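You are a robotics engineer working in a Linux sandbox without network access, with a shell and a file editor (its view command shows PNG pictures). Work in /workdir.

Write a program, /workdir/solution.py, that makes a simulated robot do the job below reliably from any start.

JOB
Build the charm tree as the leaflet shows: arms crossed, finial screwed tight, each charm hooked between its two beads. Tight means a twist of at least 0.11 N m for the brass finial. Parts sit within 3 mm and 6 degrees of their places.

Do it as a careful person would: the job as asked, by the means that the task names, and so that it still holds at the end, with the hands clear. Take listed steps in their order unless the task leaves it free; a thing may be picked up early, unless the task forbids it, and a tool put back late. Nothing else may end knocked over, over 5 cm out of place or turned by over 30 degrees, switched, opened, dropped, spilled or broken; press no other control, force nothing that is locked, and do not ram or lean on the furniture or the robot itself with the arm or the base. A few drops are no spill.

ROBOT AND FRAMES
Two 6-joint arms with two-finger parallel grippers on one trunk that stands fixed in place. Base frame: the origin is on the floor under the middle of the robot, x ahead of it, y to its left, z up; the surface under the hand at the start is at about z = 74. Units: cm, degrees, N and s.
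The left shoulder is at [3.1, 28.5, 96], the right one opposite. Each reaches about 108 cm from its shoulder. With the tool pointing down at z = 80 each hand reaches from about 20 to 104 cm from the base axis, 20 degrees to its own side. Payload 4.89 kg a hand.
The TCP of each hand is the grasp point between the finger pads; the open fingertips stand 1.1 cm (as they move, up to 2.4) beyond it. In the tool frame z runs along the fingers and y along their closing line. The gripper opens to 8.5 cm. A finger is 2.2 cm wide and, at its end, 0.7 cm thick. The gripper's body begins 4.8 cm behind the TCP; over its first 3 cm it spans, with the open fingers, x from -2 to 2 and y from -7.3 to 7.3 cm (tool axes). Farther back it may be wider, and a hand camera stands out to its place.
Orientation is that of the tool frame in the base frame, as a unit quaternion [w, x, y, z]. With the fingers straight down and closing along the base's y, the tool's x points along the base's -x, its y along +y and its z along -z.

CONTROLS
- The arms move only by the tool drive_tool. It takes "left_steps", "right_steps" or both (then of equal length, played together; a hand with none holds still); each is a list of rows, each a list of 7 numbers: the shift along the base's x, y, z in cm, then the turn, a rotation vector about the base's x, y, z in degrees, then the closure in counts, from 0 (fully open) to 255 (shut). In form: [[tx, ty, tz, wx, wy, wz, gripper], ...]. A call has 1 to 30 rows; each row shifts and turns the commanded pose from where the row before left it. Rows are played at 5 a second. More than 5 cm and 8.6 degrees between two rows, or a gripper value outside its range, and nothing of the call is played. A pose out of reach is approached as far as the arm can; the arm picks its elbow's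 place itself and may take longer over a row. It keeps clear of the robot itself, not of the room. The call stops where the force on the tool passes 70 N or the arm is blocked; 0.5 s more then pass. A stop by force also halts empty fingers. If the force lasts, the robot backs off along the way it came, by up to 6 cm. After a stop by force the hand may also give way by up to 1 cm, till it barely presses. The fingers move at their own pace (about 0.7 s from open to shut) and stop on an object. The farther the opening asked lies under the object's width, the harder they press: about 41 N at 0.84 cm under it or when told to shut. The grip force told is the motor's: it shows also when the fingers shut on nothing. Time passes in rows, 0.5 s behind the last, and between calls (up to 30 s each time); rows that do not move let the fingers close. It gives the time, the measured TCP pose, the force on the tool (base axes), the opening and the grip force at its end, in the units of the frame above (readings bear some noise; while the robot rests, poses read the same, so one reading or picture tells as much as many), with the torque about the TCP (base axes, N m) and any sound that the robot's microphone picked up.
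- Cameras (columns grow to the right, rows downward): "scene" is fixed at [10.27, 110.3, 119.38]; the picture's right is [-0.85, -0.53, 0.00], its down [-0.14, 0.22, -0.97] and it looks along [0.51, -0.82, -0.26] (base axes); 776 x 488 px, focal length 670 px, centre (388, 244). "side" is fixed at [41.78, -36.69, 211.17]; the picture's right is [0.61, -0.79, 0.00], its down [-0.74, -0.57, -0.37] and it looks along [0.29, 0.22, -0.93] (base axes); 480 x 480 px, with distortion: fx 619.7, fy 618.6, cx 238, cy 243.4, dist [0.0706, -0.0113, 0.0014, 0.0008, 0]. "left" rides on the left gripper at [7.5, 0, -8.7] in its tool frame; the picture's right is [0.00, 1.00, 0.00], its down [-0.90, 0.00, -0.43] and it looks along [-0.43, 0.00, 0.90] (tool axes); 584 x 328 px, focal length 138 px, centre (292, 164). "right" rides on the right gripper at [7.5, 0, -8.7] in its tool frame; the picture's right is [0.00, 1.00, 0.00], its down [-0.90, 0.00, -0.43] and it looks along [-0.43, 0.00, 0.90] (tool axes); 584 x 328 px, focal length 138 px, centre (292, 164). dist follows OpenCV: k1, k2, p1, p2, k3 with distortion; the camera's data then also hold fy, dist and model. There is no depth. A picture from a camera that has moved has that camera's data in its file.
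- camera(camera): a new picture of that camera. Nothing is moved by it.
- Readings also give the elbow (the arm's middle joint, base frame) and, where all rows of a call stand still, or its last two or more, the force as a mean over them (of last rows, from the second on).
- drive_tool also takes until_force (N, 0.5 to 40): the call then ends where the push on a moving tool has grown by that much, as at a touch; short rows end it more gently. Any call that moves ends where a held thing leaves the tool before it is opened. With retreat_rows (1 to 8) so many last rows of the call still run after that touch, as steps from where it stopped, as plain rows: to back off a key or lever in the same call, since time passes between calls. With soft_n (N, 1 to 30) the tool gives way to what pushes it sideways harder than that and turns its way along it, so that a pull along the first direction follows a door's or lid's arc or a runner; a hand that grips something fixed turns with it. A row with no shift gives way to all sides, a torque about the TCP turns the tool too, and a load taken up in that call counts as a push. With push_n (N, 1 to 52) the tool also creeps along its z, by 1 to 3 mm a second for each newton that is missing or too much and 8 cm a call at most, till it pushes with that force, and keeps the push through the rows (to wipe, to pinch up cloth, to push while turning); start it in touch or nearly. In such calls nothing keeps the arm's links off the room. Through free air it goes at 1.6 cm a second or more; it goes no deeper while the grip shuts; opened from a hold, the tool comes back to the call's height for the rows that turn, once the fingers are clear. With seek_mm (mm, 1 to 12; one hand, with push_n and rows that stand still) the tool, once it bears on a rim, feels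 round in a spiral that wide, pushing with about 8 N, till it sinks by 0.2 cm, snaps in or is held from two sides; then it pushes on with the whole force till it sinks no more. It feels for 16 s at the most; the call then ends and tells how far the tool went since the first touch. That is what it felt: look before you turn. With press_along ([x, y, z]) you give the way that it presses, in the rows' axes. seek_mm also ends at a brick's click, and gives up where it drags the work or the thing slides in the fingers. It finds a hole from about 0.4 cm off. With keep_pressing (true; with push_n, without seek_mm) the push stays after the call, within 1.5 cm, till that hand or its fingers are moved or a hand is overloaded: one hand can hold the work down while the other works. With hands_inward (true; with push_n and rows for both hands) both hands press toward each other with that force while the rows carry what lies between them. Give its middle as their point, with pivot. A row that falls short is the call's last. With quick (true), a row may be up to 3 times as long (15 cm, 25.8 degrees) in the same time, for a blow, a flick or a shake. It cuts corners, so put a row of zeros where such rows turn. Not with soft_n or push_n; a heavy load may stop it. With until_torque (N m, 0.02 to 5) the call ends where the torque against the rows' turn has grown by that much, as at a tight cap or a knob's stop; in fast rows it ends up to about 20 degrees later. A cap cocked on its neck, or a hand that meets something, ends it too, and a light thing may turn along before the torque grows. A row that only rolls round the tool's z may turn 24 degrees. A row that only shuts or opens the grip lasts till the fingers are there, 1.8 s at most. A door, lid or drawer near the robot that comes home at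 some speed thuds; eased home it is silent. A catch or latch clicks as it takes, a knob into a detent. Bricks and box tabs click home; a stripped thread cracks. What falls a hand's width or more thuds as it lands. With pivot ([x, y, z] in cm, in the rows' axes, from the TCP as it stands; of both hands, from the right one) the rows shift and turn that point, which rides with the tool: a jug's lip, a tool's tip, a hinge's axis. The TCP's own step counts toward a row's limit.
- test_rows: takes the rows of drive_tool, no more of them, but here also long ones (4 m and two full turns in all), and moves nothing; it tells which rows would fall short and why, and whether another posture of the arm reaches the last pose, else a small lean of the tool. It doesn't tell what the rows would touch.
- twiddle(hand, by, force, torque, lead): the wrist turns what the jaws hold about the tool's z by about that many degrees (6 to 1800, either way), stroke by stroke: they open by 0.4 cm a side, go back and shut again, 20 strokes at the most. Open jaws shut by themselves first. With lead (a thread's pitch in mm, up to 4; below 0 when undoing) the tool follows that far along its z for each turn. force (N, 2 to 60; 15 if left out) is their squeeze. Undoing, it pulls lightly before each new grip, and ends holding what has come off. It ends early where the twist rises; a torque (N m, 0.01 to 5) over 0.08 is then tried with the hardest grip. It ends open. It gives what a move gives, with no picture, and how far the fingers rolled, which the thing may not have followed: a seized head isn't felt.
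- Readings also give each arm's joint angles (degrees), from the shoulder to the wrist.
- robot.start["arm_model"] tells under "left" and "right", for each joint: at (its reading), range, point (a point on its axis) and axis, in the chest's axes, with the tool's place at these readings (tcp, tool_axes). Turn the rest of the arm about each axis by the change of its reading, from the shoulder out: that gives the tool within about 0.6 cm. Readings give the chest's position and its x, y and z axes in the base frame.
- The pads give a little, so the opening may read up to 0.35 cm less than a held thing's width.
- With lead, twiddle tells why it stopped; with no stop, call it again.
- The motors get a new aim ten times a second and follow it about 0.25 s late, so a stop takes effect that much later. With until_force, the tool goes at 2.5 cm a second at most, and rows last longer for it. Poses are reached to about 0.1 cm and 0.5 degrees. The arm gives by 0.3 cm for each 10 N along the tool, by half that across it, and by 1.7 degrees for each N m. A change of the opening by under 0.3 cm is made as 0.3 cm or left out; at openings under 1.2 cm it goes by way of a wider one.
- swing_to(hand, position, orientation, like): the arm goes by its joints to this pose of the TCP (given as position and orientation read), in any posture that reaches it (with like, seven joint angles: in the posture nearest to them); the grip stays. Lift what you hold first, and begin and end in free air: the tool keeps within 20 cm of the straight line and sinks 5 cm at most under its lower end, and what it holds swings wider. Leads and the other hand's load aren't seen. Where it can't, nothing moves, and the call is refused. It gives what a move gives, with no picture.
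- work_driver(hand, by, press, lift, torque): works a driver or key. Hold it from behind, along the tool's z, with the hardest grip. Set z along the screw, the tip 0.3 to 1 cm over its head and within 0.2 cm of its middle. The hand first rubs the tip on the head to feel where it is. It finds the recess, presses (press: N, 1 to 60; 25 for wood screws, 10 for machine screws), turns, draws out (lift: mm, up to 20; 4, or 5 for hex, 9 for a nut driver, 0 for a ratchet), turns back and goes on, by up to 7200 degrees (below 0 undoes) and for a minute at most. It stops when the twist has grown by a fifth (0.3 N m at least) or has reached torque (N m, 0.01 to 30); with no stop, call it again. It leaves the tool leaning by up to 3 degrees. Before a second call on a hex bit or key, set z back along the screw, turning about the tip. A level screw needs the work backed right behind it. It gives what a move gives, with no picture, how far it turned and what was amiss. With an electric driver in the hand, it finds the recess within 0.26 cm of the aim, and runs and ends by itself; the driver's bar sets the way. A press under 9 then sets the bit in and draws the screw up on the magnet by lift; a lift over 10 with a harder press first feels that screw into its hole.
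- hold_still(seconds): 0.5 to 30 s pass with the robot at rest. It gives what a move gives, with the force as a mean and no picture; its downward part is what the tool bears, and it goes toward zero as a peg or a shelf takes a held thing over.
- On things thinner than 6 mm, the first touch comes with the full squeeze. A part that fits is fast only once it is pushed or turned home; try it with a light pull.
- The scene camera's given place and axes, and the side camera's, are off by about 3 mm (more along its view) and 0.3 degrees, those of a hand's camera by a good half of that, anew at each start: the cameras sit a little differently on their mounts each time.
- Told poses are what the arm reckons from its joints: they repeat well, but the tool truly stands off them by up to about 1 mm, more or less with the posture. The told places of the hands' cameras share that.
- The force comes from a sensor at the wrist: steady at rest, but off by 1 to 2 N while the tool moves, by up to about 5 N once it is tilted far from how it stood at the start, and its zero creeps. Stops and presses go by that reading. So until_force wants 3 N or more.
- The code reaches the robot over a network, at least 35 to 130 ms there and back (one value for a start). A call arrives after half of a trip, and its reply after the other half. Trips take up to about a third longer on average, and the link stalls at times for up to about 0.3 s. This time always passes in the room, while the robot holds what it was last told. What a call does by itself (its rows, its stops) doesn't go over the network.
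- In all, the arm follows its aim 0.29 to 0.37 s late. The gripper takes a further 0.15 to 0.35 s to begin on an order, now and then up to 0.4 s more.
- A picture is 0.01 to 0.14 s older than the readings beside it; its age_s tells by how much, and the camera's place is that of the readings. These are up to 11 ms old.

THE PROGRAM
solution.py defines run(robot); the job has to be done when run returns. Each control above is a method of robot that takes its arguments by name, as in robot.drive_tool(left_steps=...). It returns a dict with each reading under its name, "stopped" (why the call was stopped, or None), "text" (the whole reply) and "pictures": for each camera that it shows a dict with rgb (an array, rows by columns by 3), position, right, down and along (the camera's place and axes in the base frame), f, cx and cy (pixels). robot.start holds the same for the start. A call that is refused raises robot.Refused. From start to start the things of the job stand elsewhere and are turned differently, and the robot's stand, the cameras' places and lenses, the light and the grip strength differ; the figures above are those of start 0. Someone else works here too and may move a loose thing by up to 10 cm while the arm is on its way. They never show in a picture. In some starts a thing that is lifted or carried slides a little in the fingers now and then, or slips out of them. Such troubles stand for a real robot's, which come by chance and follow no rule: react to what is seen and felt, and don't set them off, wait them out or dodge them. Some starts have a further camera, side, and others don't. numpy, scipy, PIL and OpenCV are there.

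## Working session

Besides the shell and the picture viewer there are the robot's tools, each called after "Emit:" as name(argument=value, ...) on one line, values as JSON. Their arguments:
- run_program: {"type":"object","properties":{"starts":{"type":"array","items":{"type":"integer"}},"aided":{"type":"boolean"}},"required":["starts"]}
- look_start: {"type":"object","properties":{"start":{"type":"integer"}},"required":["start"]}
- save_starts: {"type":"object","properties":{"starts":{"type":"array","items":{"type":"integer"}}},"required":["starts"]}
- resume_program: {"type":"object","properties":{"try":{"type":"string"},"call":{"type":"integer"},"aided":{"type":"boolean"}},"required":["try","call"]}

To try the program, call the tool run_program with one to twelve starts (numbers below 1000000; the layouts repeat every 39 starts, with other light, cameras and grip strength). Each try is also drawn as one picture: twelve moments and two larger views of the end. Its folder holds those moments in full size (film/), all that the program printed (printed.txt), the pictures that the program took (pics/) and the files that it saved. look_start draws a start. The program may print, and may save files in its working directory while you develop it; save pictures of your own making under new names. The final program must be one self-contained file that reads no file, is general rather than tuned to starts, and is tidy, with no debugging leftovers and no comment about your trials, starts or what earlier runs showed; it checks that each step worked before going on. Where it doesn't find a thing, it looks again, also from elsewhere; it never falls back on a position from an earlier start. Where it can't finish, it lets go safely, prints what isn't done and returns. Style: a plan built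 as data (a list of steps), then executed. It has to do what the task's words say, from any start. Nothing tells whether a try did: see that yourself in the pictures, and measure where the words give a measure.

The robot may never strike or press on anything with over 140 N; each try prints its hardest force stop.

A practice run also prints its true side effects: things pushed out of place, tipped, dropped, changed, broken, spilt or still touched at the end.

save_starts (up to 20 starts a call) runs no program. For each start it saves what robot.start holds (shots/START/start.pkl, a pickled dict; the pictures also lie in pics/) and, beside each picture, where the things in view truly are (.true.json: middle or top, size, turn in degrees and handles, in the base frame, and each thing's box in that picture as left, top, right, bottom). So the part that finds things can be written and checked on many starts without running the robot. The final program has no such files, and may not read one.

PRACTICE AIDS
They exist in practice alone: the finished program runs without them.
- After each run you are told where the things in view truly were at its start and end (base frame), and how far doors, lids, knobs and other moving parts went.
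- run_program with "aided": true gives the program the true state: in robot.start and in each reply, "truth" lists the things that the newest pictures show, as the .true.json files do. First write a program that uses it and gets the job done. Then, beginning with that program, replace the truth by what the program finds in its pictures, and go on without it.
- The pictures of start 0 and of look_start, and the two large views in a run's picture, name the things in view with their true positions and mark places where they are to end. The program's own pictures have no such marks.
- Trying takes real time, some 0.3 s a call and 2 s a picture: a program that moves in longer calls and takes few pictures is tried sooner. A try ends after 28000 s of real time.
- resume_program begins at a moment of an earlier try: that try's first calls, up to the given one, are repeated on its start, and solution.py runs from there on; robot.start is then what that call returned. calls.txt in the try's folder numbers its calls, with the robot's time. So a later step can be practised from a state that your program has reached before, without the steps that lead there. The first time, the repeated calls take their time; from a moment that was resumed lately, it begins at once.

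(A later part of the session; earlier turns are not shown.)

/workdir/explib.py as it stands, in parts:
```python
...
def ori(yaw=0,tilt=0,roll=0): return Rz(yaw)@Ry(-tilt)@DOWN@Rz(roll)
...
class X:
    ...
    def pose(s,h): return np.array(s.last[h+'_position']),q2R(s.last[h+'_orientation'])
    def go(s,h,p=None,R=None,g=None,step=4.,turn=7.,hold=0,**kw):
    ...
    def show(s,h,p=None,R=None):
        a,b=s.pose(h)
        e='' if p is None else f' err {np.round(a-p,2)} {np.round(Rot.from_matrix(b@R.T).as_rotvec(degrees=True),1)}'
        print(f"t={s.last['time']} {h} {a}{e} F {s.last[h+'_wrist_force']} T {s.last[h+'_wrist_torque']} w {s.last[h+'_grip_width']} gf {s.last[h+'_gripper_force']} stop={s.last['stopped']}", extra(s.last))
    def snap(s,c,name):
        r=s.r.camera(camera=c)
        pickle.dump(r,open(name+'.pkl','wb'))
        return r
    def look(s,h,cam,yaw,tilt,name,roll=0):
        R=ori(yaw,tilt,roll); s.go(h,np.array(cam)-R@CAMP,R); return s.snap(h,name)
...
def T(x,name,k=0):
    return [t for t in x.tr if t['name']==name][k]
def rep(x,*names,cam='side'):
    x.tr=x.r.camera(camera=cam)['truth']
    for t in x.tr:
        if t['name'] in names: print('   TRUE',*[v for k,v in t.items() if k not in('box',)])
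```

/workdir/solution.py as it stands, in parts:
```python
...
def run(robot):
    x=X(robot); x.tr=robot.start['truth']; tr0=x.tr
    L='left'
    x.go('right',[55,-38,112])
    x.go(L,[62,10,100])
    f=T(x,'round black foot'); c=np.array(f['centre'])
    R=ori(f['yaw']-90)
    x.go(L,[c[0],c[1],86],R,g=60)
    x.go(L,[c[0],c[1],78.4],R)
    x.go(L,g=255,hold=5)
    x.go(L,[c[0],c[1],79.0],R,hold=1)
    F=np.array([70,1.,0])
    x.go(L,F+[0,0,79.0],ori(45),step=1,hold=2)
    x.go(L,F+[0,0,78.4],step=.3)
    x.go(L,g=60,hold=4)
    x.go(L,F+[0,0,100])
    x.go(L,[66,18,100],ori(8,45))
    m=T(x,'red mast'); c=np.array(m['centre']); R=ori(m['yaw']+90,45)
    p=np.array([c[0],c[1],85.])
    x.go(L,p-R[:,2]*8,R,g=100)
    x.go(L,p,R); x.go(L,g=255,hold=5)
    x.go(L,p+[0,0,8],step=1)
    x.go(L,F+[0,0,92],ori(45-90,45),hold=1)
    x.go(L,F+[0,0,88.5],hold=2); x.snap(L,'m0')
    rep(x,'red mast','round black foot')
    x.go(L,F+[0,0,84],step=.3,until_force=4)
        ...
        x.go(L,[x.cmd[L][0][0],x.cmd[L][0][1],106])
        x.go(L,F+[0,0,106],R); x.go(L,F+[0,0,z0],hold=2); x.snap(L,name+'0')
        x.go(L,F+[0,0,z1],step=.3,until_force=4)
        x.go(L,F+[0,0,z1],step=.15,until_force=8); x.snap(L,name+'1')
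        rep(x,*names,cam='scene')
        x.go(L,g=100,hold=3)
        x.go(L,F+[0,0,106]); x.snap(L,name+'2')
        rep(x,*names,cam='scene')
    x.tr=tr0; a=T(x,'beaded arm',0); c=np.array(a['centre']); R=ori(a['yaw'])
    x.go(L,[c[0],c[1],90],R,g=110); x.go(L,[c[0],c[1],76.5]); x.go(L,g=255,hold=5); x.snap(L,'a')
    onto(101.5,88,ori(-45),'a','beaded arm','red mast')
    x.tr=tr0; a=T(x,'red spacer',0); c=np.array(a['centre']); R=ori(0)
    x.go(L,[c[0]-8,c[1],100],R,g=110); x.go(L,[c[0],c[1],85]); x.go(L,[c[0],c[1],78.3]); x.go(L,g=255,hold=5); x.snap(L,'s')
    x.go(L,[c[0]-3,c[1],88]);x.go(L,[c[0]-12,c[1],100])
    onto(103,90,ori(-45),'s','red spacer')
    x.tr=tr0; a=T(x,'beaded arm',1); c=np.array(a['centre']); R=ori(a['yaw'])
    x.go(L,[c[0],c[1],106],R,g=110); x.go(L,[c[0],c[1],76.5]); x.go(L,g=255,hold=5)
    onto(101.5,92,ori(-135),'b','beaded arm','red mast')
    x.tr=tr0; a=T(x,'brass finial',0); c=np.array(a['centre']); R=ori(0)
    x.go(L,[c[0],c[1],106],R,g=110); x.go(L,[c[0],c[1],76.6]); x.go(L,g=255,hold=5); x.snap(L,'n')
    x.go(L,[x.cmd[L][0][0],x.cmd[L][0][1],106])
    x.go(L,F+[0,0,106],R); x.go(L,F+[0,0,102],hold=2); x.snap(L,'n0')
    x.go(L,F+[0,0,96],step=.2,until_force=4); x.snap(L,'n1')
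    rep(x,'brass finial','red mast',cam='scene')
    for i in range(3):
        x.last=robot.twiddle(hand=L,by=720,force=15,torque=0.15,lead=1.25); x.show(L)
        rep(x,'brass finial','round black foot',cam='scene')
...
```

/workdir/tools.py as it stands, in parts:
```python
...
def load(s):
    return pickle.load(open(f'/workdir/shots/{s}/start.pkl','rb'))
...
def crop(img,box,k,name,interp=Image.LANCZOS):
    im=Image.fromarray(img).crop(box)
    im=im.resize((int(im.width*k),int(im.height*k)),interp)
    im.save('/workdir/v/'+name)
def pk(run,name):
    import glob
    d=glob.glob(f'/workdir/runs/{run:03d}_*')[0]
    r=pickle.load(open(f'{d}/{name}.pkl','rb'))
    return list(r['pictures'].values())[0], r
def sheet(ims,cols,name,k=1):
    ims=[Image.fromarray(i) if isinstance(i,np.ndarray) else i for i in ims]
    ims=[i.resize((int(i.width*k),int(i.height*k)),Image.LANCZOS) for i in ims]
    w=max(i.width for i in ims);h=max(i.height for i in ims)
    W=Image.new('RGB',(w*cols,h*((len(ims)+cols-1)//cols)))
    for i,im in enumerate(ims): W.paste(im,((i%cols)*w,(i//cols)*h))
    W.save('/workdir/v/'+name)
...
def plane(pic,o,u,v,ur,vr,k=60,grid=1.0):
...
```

View /workdir/v/a.png

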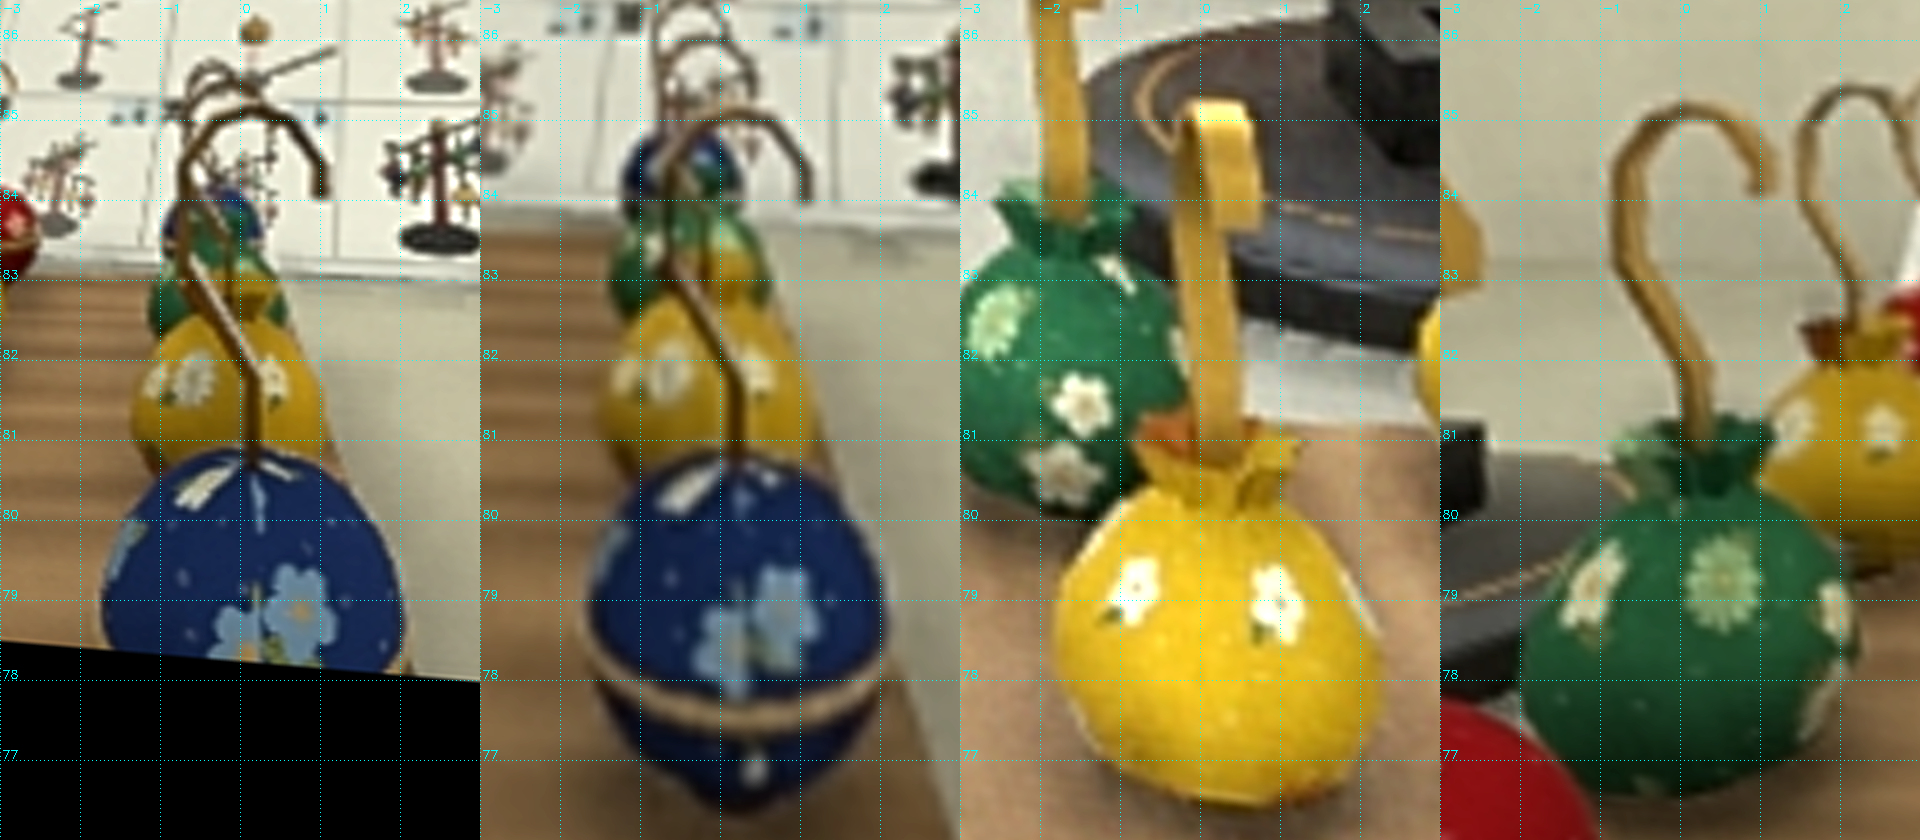

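View /workdir/v/b.png

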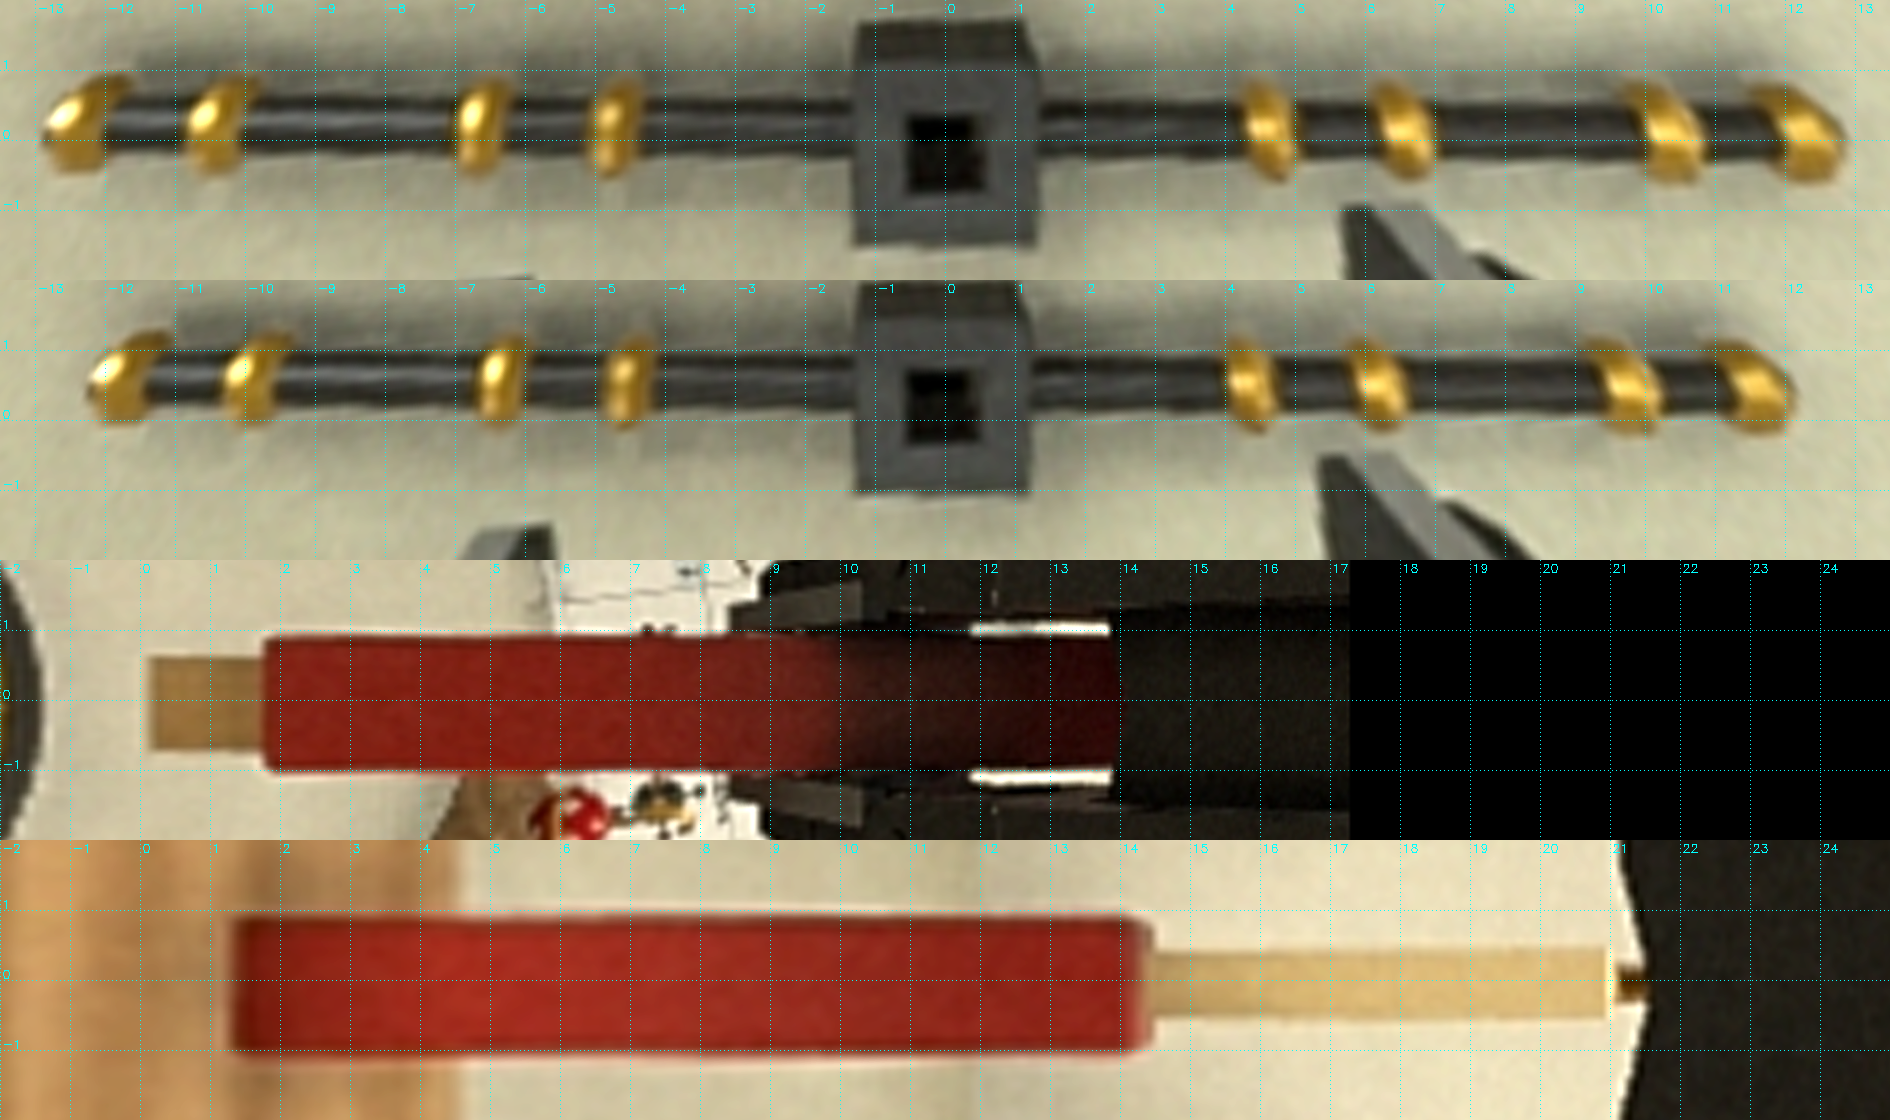

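```bash
cd /workdir
cat > body.py <<'E'
def uv(a): return np.array([np.cos(np.radians(a)),np.sin(np.radians(a)),0])
def fine(x,h,p,R):
    x.go(h,p,R,hold=1); x.cmd[h]=x.pose(h); x.go(h,p,R,hold=1)
def run(robot):
    x=X(robot); L='left'; H='right'; x.g[L]=120
    for i in range(3):
        x.last=robot.twiddle(hand=L,by=720,force=15,torque=0.15,lead=1.0); x.show(L); print(x.last[L+'_wrist_torque'])
        rep(x,'brass finial','round black foot','red mast',cam='scene')
        if x.last['stopped']: break
    x.cmd[L]=x.pose(L)
    x.go(L,g=100,hold=3); x.go(L,x.pose(L)[0]+[0,0,8])
    x.go(L,[55,38,112],ori(0))
    x.look(H,[94,-26,91],0,40,'leaf')
    x.go(H,[70,-26,102],ori(0))
    rep(x,'red mast','beaded arm'); tr0=x.tr
    m=T(x,'red mast'); F=np.array([*m['centre'][:2],0]); a0=m['yaw']+90
    for i,(name,k,ang,r,z) in enumerate([('yellow pouch charm',0,a0,5.6,90.8),('yellow pouch charm',1,a0+180,5.6,90.8),('red ball charm',0,a0,11.2,90.8),('green pouch charm',1,a0-90,5.6,96.2)]):
        x.tr=tr0; c=T(x,name,k); p=np.array([*c['centre'][:2],0]); R=ori(c['yaw']+90)
        x.go(H,p+[0,0,102],R,g=140); fine(x,H,p+[0,0,90],R); x.snap(H,f'p{i}a'); x.go(H,p+[0,0,86.25]); x.go(H,g=255,hold=5); x.snap(H,f'p{i}b')
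        x.go(H,p+[0,0,91],step=1); x.go(H,p+[0,0,113],step=2)
        yaw=(ang+180+180)%360-180; R=ori(yaw); o=uv(yaw-90); g=F+uv(ang)*r+[0,0,z]
        x.go(H,g-o*4+[0,0,113-z],R,step=2.5); fine(x,H,g-o*4+[0,0,3.45],R); x.snap(H,f'p{i}c'); rep(x,name,cam='scene')
        x.go(H,g-o*.4+[0,0,3.45],step=.5); x.go(H,g-o*.05+[0,0,2.75],step=.3); x.snap(H,f'p{i}d')
        x.go(H,g+[0,0,1.55],step=.3);  x.snap(H,f'p{i}e')
        x.go(H,g=165,hold=4); x.go(H,g+[0,0,6],step=1); x.snap(H,f'p{i}f'); rep(x,name,cam='scene')
        x.go(H,g+[0,0,108-z])
    x.go(H,[55,-38,112],ori(0))
    x.snap('scene','end')
E
cat explib.py body.py > solution.py
```

```text
(no output)
```

Emit:
resume_program(try="005_start16", call=95, aided=true)

```text
start 16: the program ran to its end; ended at 458 s after 107 calls; force stops 0; side effects: none; picture: runs/006_start16/film.png
truly, at the start (base frame, cm): round black foot middle [69.8, -1.1, 75.8], turned 99.0 degrees; red mast middle [85.5, 18.6, 85.8], turned -82.0 degrees; beaded arm middle [65.2, 26.1, 74.7], turned -97.0 degrees; beaded arm middle [74.7, 28.1, 74.7], turned -84.0 degrees; red spacer middle [93.2, 38.7, 76.0], turned -175.0 degrees; yellow pouch charm middle [79.6, -19.0, 79.9], turned -87.0 degrees; yellow pouch charm middle [73.1, -27.4, 79.9], turned -87.0 degrees; red ball charm middle [65.6, -19.9, 79.9], turned -87.0 degrees; red ball charm middle [86.6, -18.6, 79.9], turned -87.0 degrees; green pouch charm middle [80.0, -27.0, 79.9], turned -87.0 degrees; green pouch charm middle [72.6, -19.5, 79.9], turned -87.0 degrees; blue ball charm middle [66.1, -27.9, 79.9], turned -87.0 degrees; blue ball charm middle [87.0, -26.6, 79.9], turned -87.0 degrees; brass finial middle [81.3, 31.0, 75.7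], turned -35.0 degrees; charm block middle [76.3, -23.2, 75.5], turned -87.0 degrees; mast block middle [85.5, 18.6, 75.3], turned -82.0 degrees
truly, at the end (base frame, cm): round black foot middle [70.0, 1.1, 75.8], turned 135.0 degrees; red mast middle [70.0, 1.1, 86.8], turned -136.0 degrees; beaded arm middle [70.0, 1.1, 90.8], turned -46.0 degrees; beaded arm middle [70.0, 1.0, 96.2], turned -136.0 degrees; red spacer middle [70.1, 1.0, 93.5], turned 137.0 degrees; yellow pouch charm middle [73.9, -2.7, 85.9], turned 44.0 degrees; yellow pouch charm middle [65.9, 5.1, 85.9], turned -136.0 degrees; red ball charm middle [77.7, -6.7, 85.9], turned 44.0 degrees; red ball charm middle [86.6, -18.6, 79.9], turned -87.0 degrees; green pouch charm middle [80.0, -27.0, 79.9], turned -87.0 degrees; green pouch charm middle [66.1, -3.0, 91.3], turned -46.0 degrees; blue ball charm middle [66.1, -27.9, 79.9], turned -87.0 degrees; blue ball charm middle [87.0, -26.6, 79.9], turned -87.0 degrees; brass finial middle [70.0, 1.1, 98.6], turned -53.0 degrees; charm block middle [76.3, -23.2, 75.5], turned -87.0 degrees
None 
t=430.2 right [ 72.65 -19.5   90.03] err [0.05 0.   0.03] [-0.1 -0.2  0.2] F [-0.4, 0.2, 0.3] T [-0.06, -0.06, -0.02] w 3.79 gf 0.1 stop=None 
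t=431.4 right [ 72.67 -19.5   86.22] err [ 0.07  0.   -0.03] [-0.2 -0.  -0.3] F [-0.4, 0.4, 0.4] T [-0.08, -0.07, -0.02] w 3.79 gf 0.0 stop=None 
t=433.8 right [ 72.65 -19.5   86.19] err [ 0.05  0.   -0.06] [-0.1 -0.  -0.3] F [-0.6, 0.8, 0.6] T [-0.12, -0.08, -0.02] w 1.88 gf 24.8 stop=None 
t=435.6 right [ 72.59 -19.51  91.07] err [-0.01 -0.01  0.07] [-0.2 -0.  -0.3] F [-0.1, 0.3, 0.0] T [-0.06, 0.0, -0.01] w 1.88 gf 24.6 stop=None 
t=438.6 right [ 72.6  -19.52 112.99] err [ 0.   -0.02 -0.01] [-0.2  0.1 -0.3] F [-0.5, 0.5, 0.0] T [-0.09, -0.03, -0.01] w 1.88 gf 24.3 stop=None 
t=441.1 right [ 63.2    0.12 112.98] err [ 0.01  0.03 -0.02] [ 0.1  0.1 -0.3] F [-0.3, -0.2, 0.0] T [0.01, -0.05, 0.0] w 1.88 gf 24.4 stop=None 
t=442.8 right [63.19  0.14 99.6 ] err [-0.    0.05 -0.05] [ 0.1  0.1 -0.5] F [-0.2, 0.2, 0.4] T [-0.05, -0.05, 0.02] w 1.88 gf 24.7 stop=None 
t=443.9 right [6.320e+01 7.000e-02 9.972e+01] err [ 0.01 -0.02  0.07] [0.  0.3 0. ] F [-0.3, 0.4, 0.1] T [-0.07, -0.02, -0.02] w 1.88 gf 24.7 stop=None 
   TRUE green pouch charm [80.0, -27.0, 79.9] [4.0, 4.0, 11.0] -87.0 0 [74.4, 85.4]
   TRUE green pouch charm [63.2, 0.1, 93.4] [4.0, 4.0, 11.0] -45.0 0 [87.9, 98.9]
t=446.4 right [65.66 -2.46 99.71] err [-0.03  0.04  0.06] [0.  0.3 0. ] F [-0.1, 0.4, 0.1] T [-0.08, -0.02, 0.0] w 1.88 gf 24.8 stop=None 
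t=447.7 right [65.86 -2.75 99.04] err [-0.08  0.    0.09] [0.  0.3 0. ] F [-0.2, 0.1, 0.5] T [-0.04, -0.01, -0.02] w 1.88 gf 25.1 stop=None 
t=449.5 right [65.9  -2.83 97.82] err [-0.07 -0.04  0.07] [0.  0.3 0. ] F [0.0, 0.3, 0.5] T [-0.05, 0.0, 0.01] w 1.88 gf 25.4 stop=None 
t=451.7 right [65.9  -2.82 97.83] err [-0.07 -0.03  0.08] [-0.4 -0.   0. ] F [0.1, 0.2, 0.7] T [-0.07, 0.03, -0.03] w 3.0 gf 0.0 stop=None 
t=453.4 right [ 65.94  -2.8  102.22] err [-0.03 -0.01  0.02] [-0.4 -0.   0. ] F [-0.2, -0.1, -0.1] T [0.0, -0.04, -0.01] w 3.0 gf 0.0 stop=None 
   TRUE green pouch charm [80.0, -27.0, 79.9] [4.0, 4.0, 11.0] -87.0 0 [74.4, 85.4]
   TRUE green pouch charm [66.1, -3.0, 91.3] [4.0, 4.0, 11.0] -46.0 3 [85.7, 96.9]
t=454.7 right [ 65.94  -2.82 108.04] err [-0.03 -0.03  0.04] [-0.4 -0.   0. ] F [-0.5, 0.3, 0.3] T [-0.07, -0.07, -0.03] w 3.0 gf 0.1 stop=None 
t=457.4 right [ 54.93 -38.05 112.12] err [-0.07 -0.05  0.12] [ 0.2 -0.3  0.2] F [-0.5, 0.4, 0.3] T [-0.07, -0.04, -0.01] w 3.0 gf 0.0 stop=None
```

```bash
cd /workdir; head -12 runs/006_start16/printed.txt | cut -c1-330; python3 -c "
from tools import *
sheet([pk(6,n)[0]['rgb'][70:270,172:412] for n in 'p0a p0b p0c p0d p0e p0f p2c p2d p2e p2f'.split()],5,'a.png',1.5)
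a=Image.fromarray(pk(6,'leaf')[0]['rgb'][::-1,::-1].copy()).crop((100,130,500,328)).resize((1200,594),Image.LANCZOS)
b=Image.fromarray(pk(6,'end')[0]['rgb']).crop((300,180,540,378)).resize((720,594),Image.LANCZOS)
W=Image.new('RGB',(1920,594)); W.paste(a,(0,0)); W.paste(b,(1200,0)); W.save('v/b.png')
"
```

```text
t=315.2 left [70.04  1.07 99.57] F [-0.2, -0.2, -0.6] T [0.02, -0.02, 0.0] w 4.44 gf 0.0 stop=the twist at the wrist rose to the torque asked for ['fingers rolled: 10.0', 'strokes: 2', 'stopped: the twist at the wrist rose to the torque asked for']
[0.02, -0.02, 0.0]
   TRUE round black foot [70.0, 1.1, 75.8] [14.4, 14.4, 3.6] 135.0 0 [74.0, 77.6]
   TRUE red mast [70.0, 1.1, 86.8] [2.0, 2.0, 22.3] -136.0 0 [75.7, 98.0]
   TRUE brass finial [70.0, 1.1, 98.6] [3.0, 3.0, 3.4] -53.0 0 [96.9, 100.3]
t=317.2 left [70.04  1.07 99.57] err [0. 0. 0.] [0. 0. 0.] F [0.0, -0.6, -0.4] T [0.08, 0.0, 0.0] w 5.24 gf 0.1 stop=None 
t=318.3 left [ 70.06   1.04 107.61] err [ 0.02 -0.03  0.04] [-0.  -0.1  0. ] F [0.7, -0.5, -1.1] T [0.08, 0.1, -0.01] w 5.24 gf 0.0 stop=None 
t=321.1 left [ 54.92  38.01 112.03] err [-0.08  0.01  0.03] [-0.2  0.   0.3] F [0.7, -0.6, -0.7] T [0.08, 0.1, 0.0] w 5.24 gf 0.0 stop=None 
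t=325.0 right [105.37 -25.96  89.05] err [ 0.03  0.04 -0.11] [ 0.2  0.5 -0.2] F [-1.8, 0.8, 0.1] T [-0.12, -0.13, -0.04] w 8.52 gf 0.1 stop=None 
t=328.0 right [ 70.03 -26.   101.93] err [ 0.03  0.   -0.07] [ 0.1  0.  -0.3] F [0.3, 0.5, 0.0] T [-0.08, 0.06, 0.0] w 8.52 gf 0.1 stop=None 
   TRUE red mast [70.0, 1.1, 86.8] [2.0, 2.0, 22.3] -136.0 0 [75.7, 98.0]
   TRUE beaded arm [70.0, 1.1, 90.8] [25.2, 2.6, 1.4] -46.0 0 [90.1, 91.5]
```

View /workdir/v/a.png

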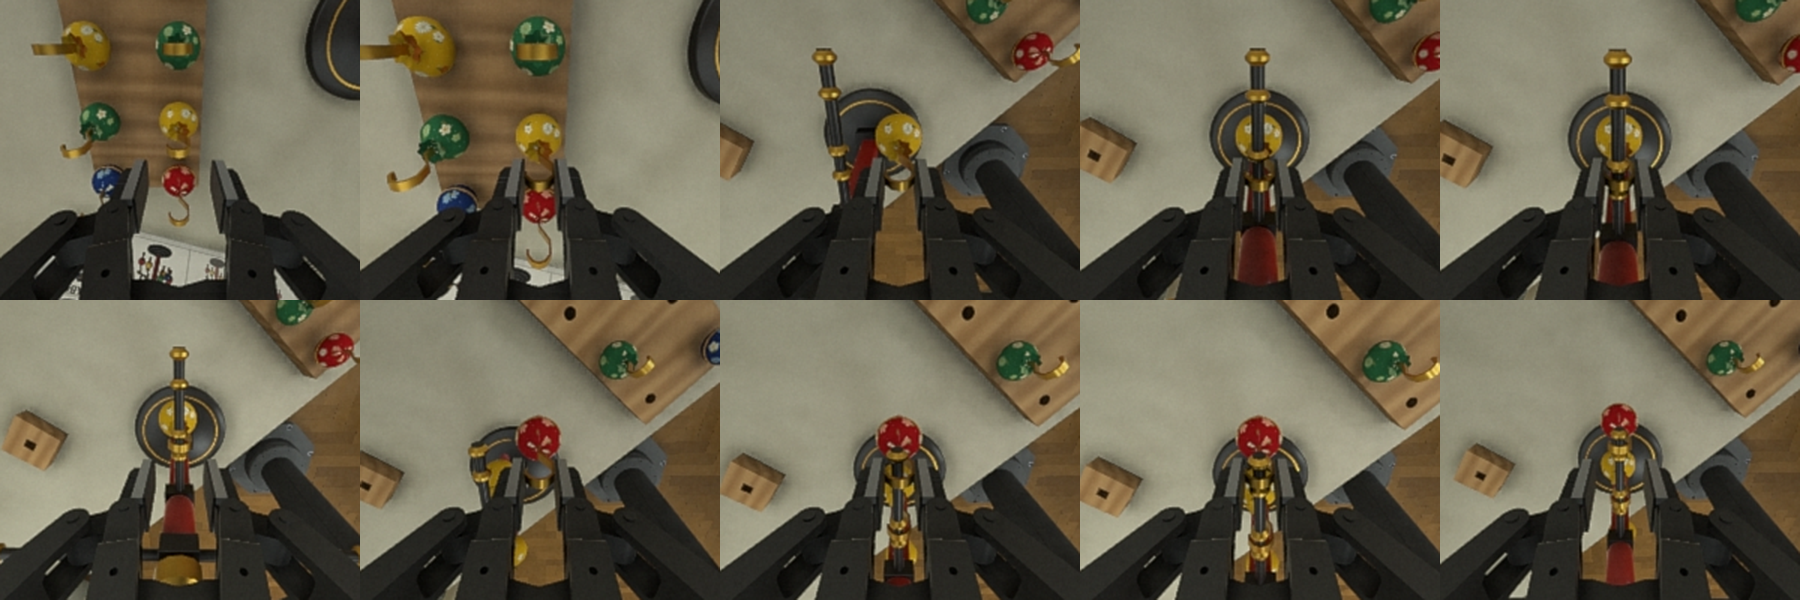

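View /workdir/v/b.png

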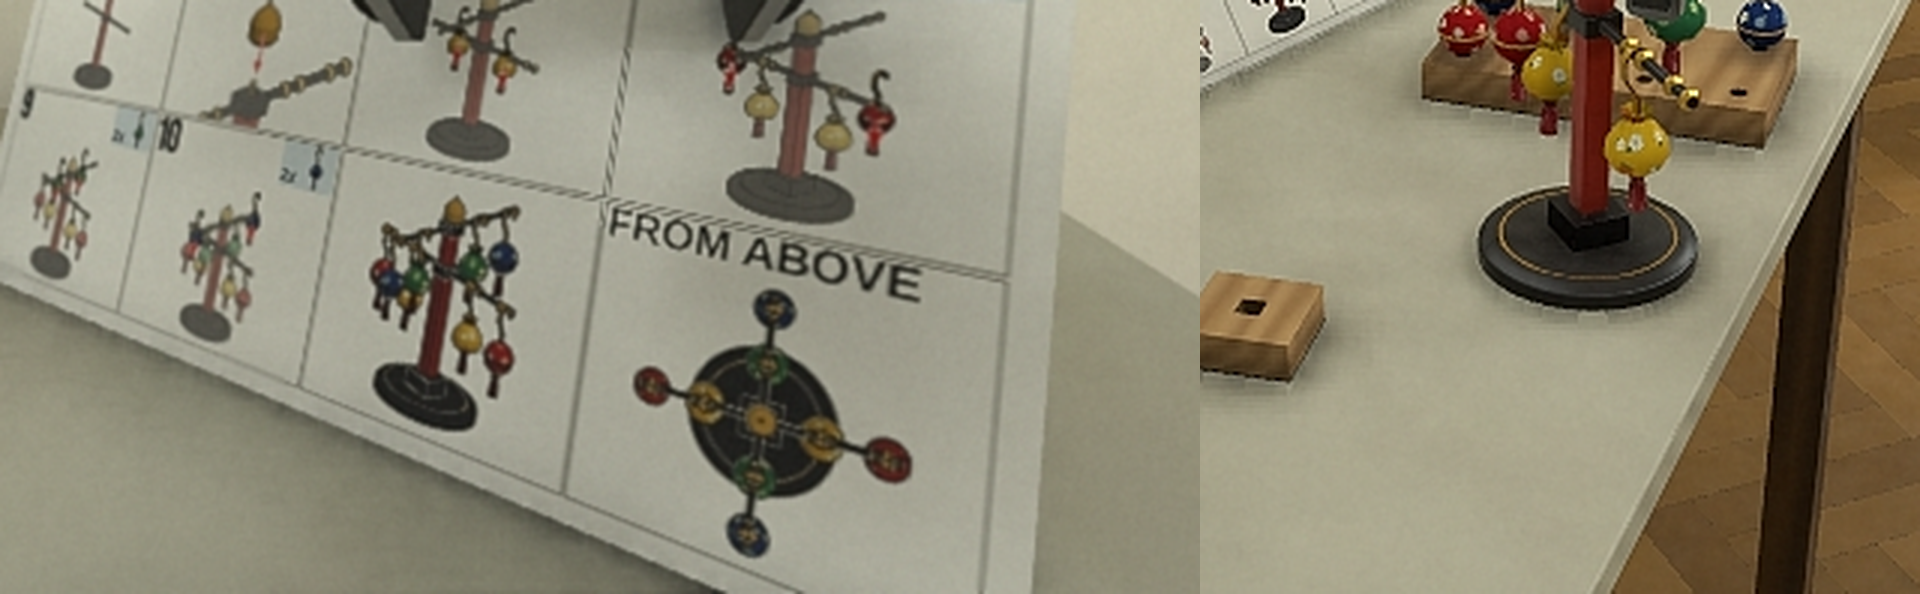

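```bash
cd /workdir
python3 -c "
from tools import *
import glob
ims=[]
for s,h in [(11,'left'),(17,'left'),(9,'right'),(33,'right')]:
    d=load(s); p=d['pictures']['scene']
    print(s,p['position'],d[h+'_position'])
    ims.append(plane(p,d[h+'_position'],[1,0,0],[0,0,1],(-14,10),(-3,32),20,2))
sheet(ims,4,'a.png')
ims=[]
for s,h in [(0,'left'),(32,'right'),(30,'right'),(13,'left')]:
    d=load(s); p=d['pictures']['scene']
    ims.append(plane(p,d[h+'_position'],[0,1,0],[0,0,1],(-12,12),(-3,20),20,2))
sheet(ims,4,'b.png')
"
```

```text
11 [ 72.15  84.1  127.35] [54.69, 12.39, 101.67]
17 [ 62.99  82.08 128.62] [54.73, 12.12, 107.11]
9 [ 52.88 -70.04 105.83] [53.95, -15.22, 108.09]
33 [ 54.67 -76.94 113.2 ] [64.65, -27.96, 101.63]
```

View /workdir/v/a.png

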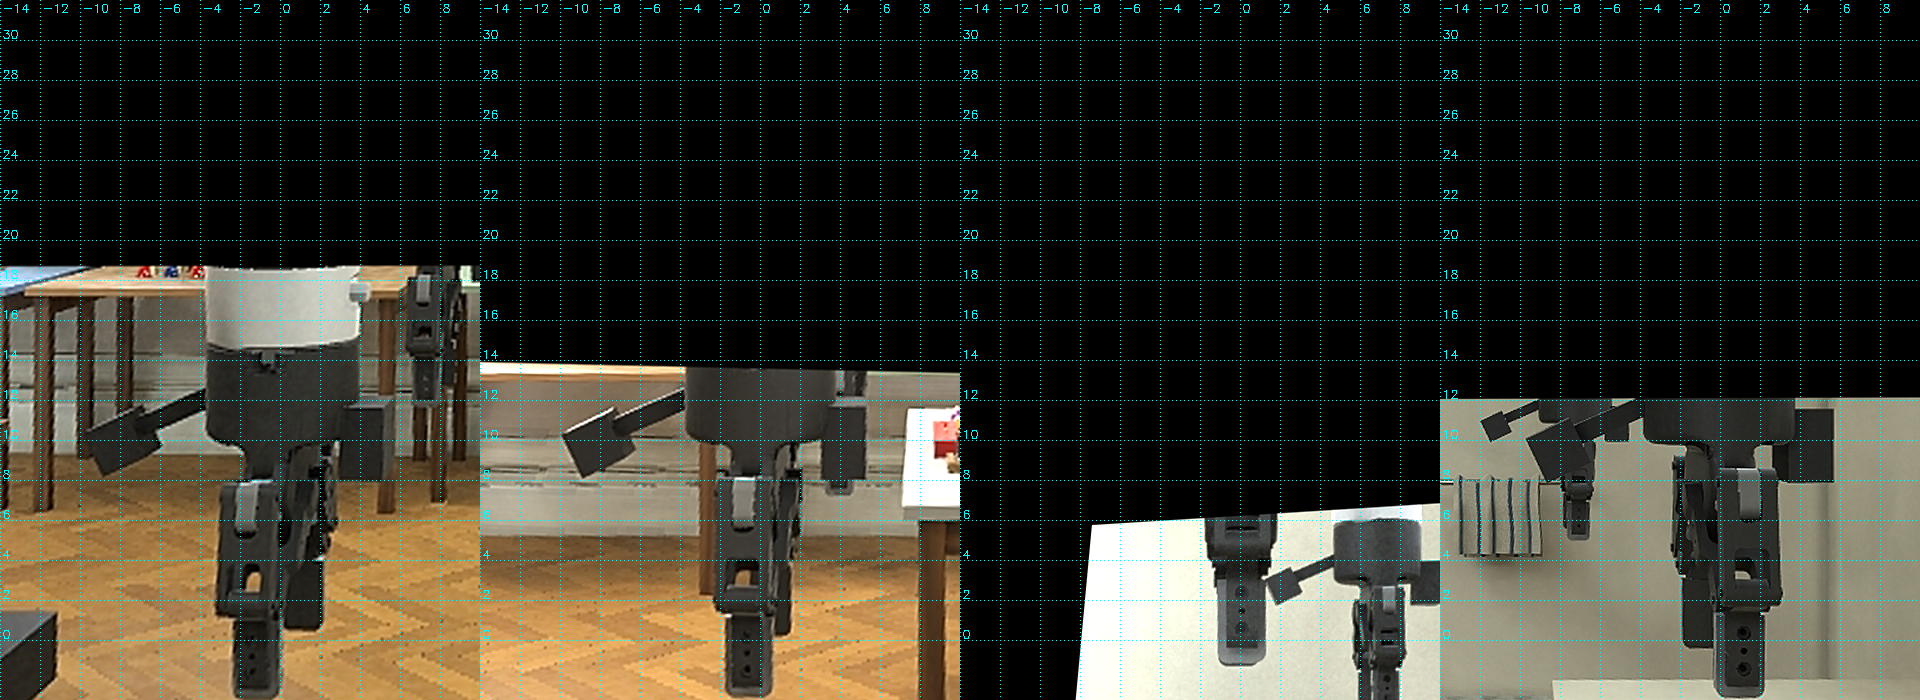

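```bash
cd /workdir
python3 -c "
from tools import *
ims=[]
for s in [0,1,5,6,9,10,13,19,24,26,32,33]:
    d=load(s); p=d['pictures']['side']
    im=plane(p,[0,0,74],[0,-1,0],[1,0,0],(-70,65),(50,135),4.7,10); cv2.putText(im,str(s),(30,40),0,1,(255,0,0),2)
    ims.append(im)
sheet(ims,3,'a.png')
"
```

```text
(no output)
```

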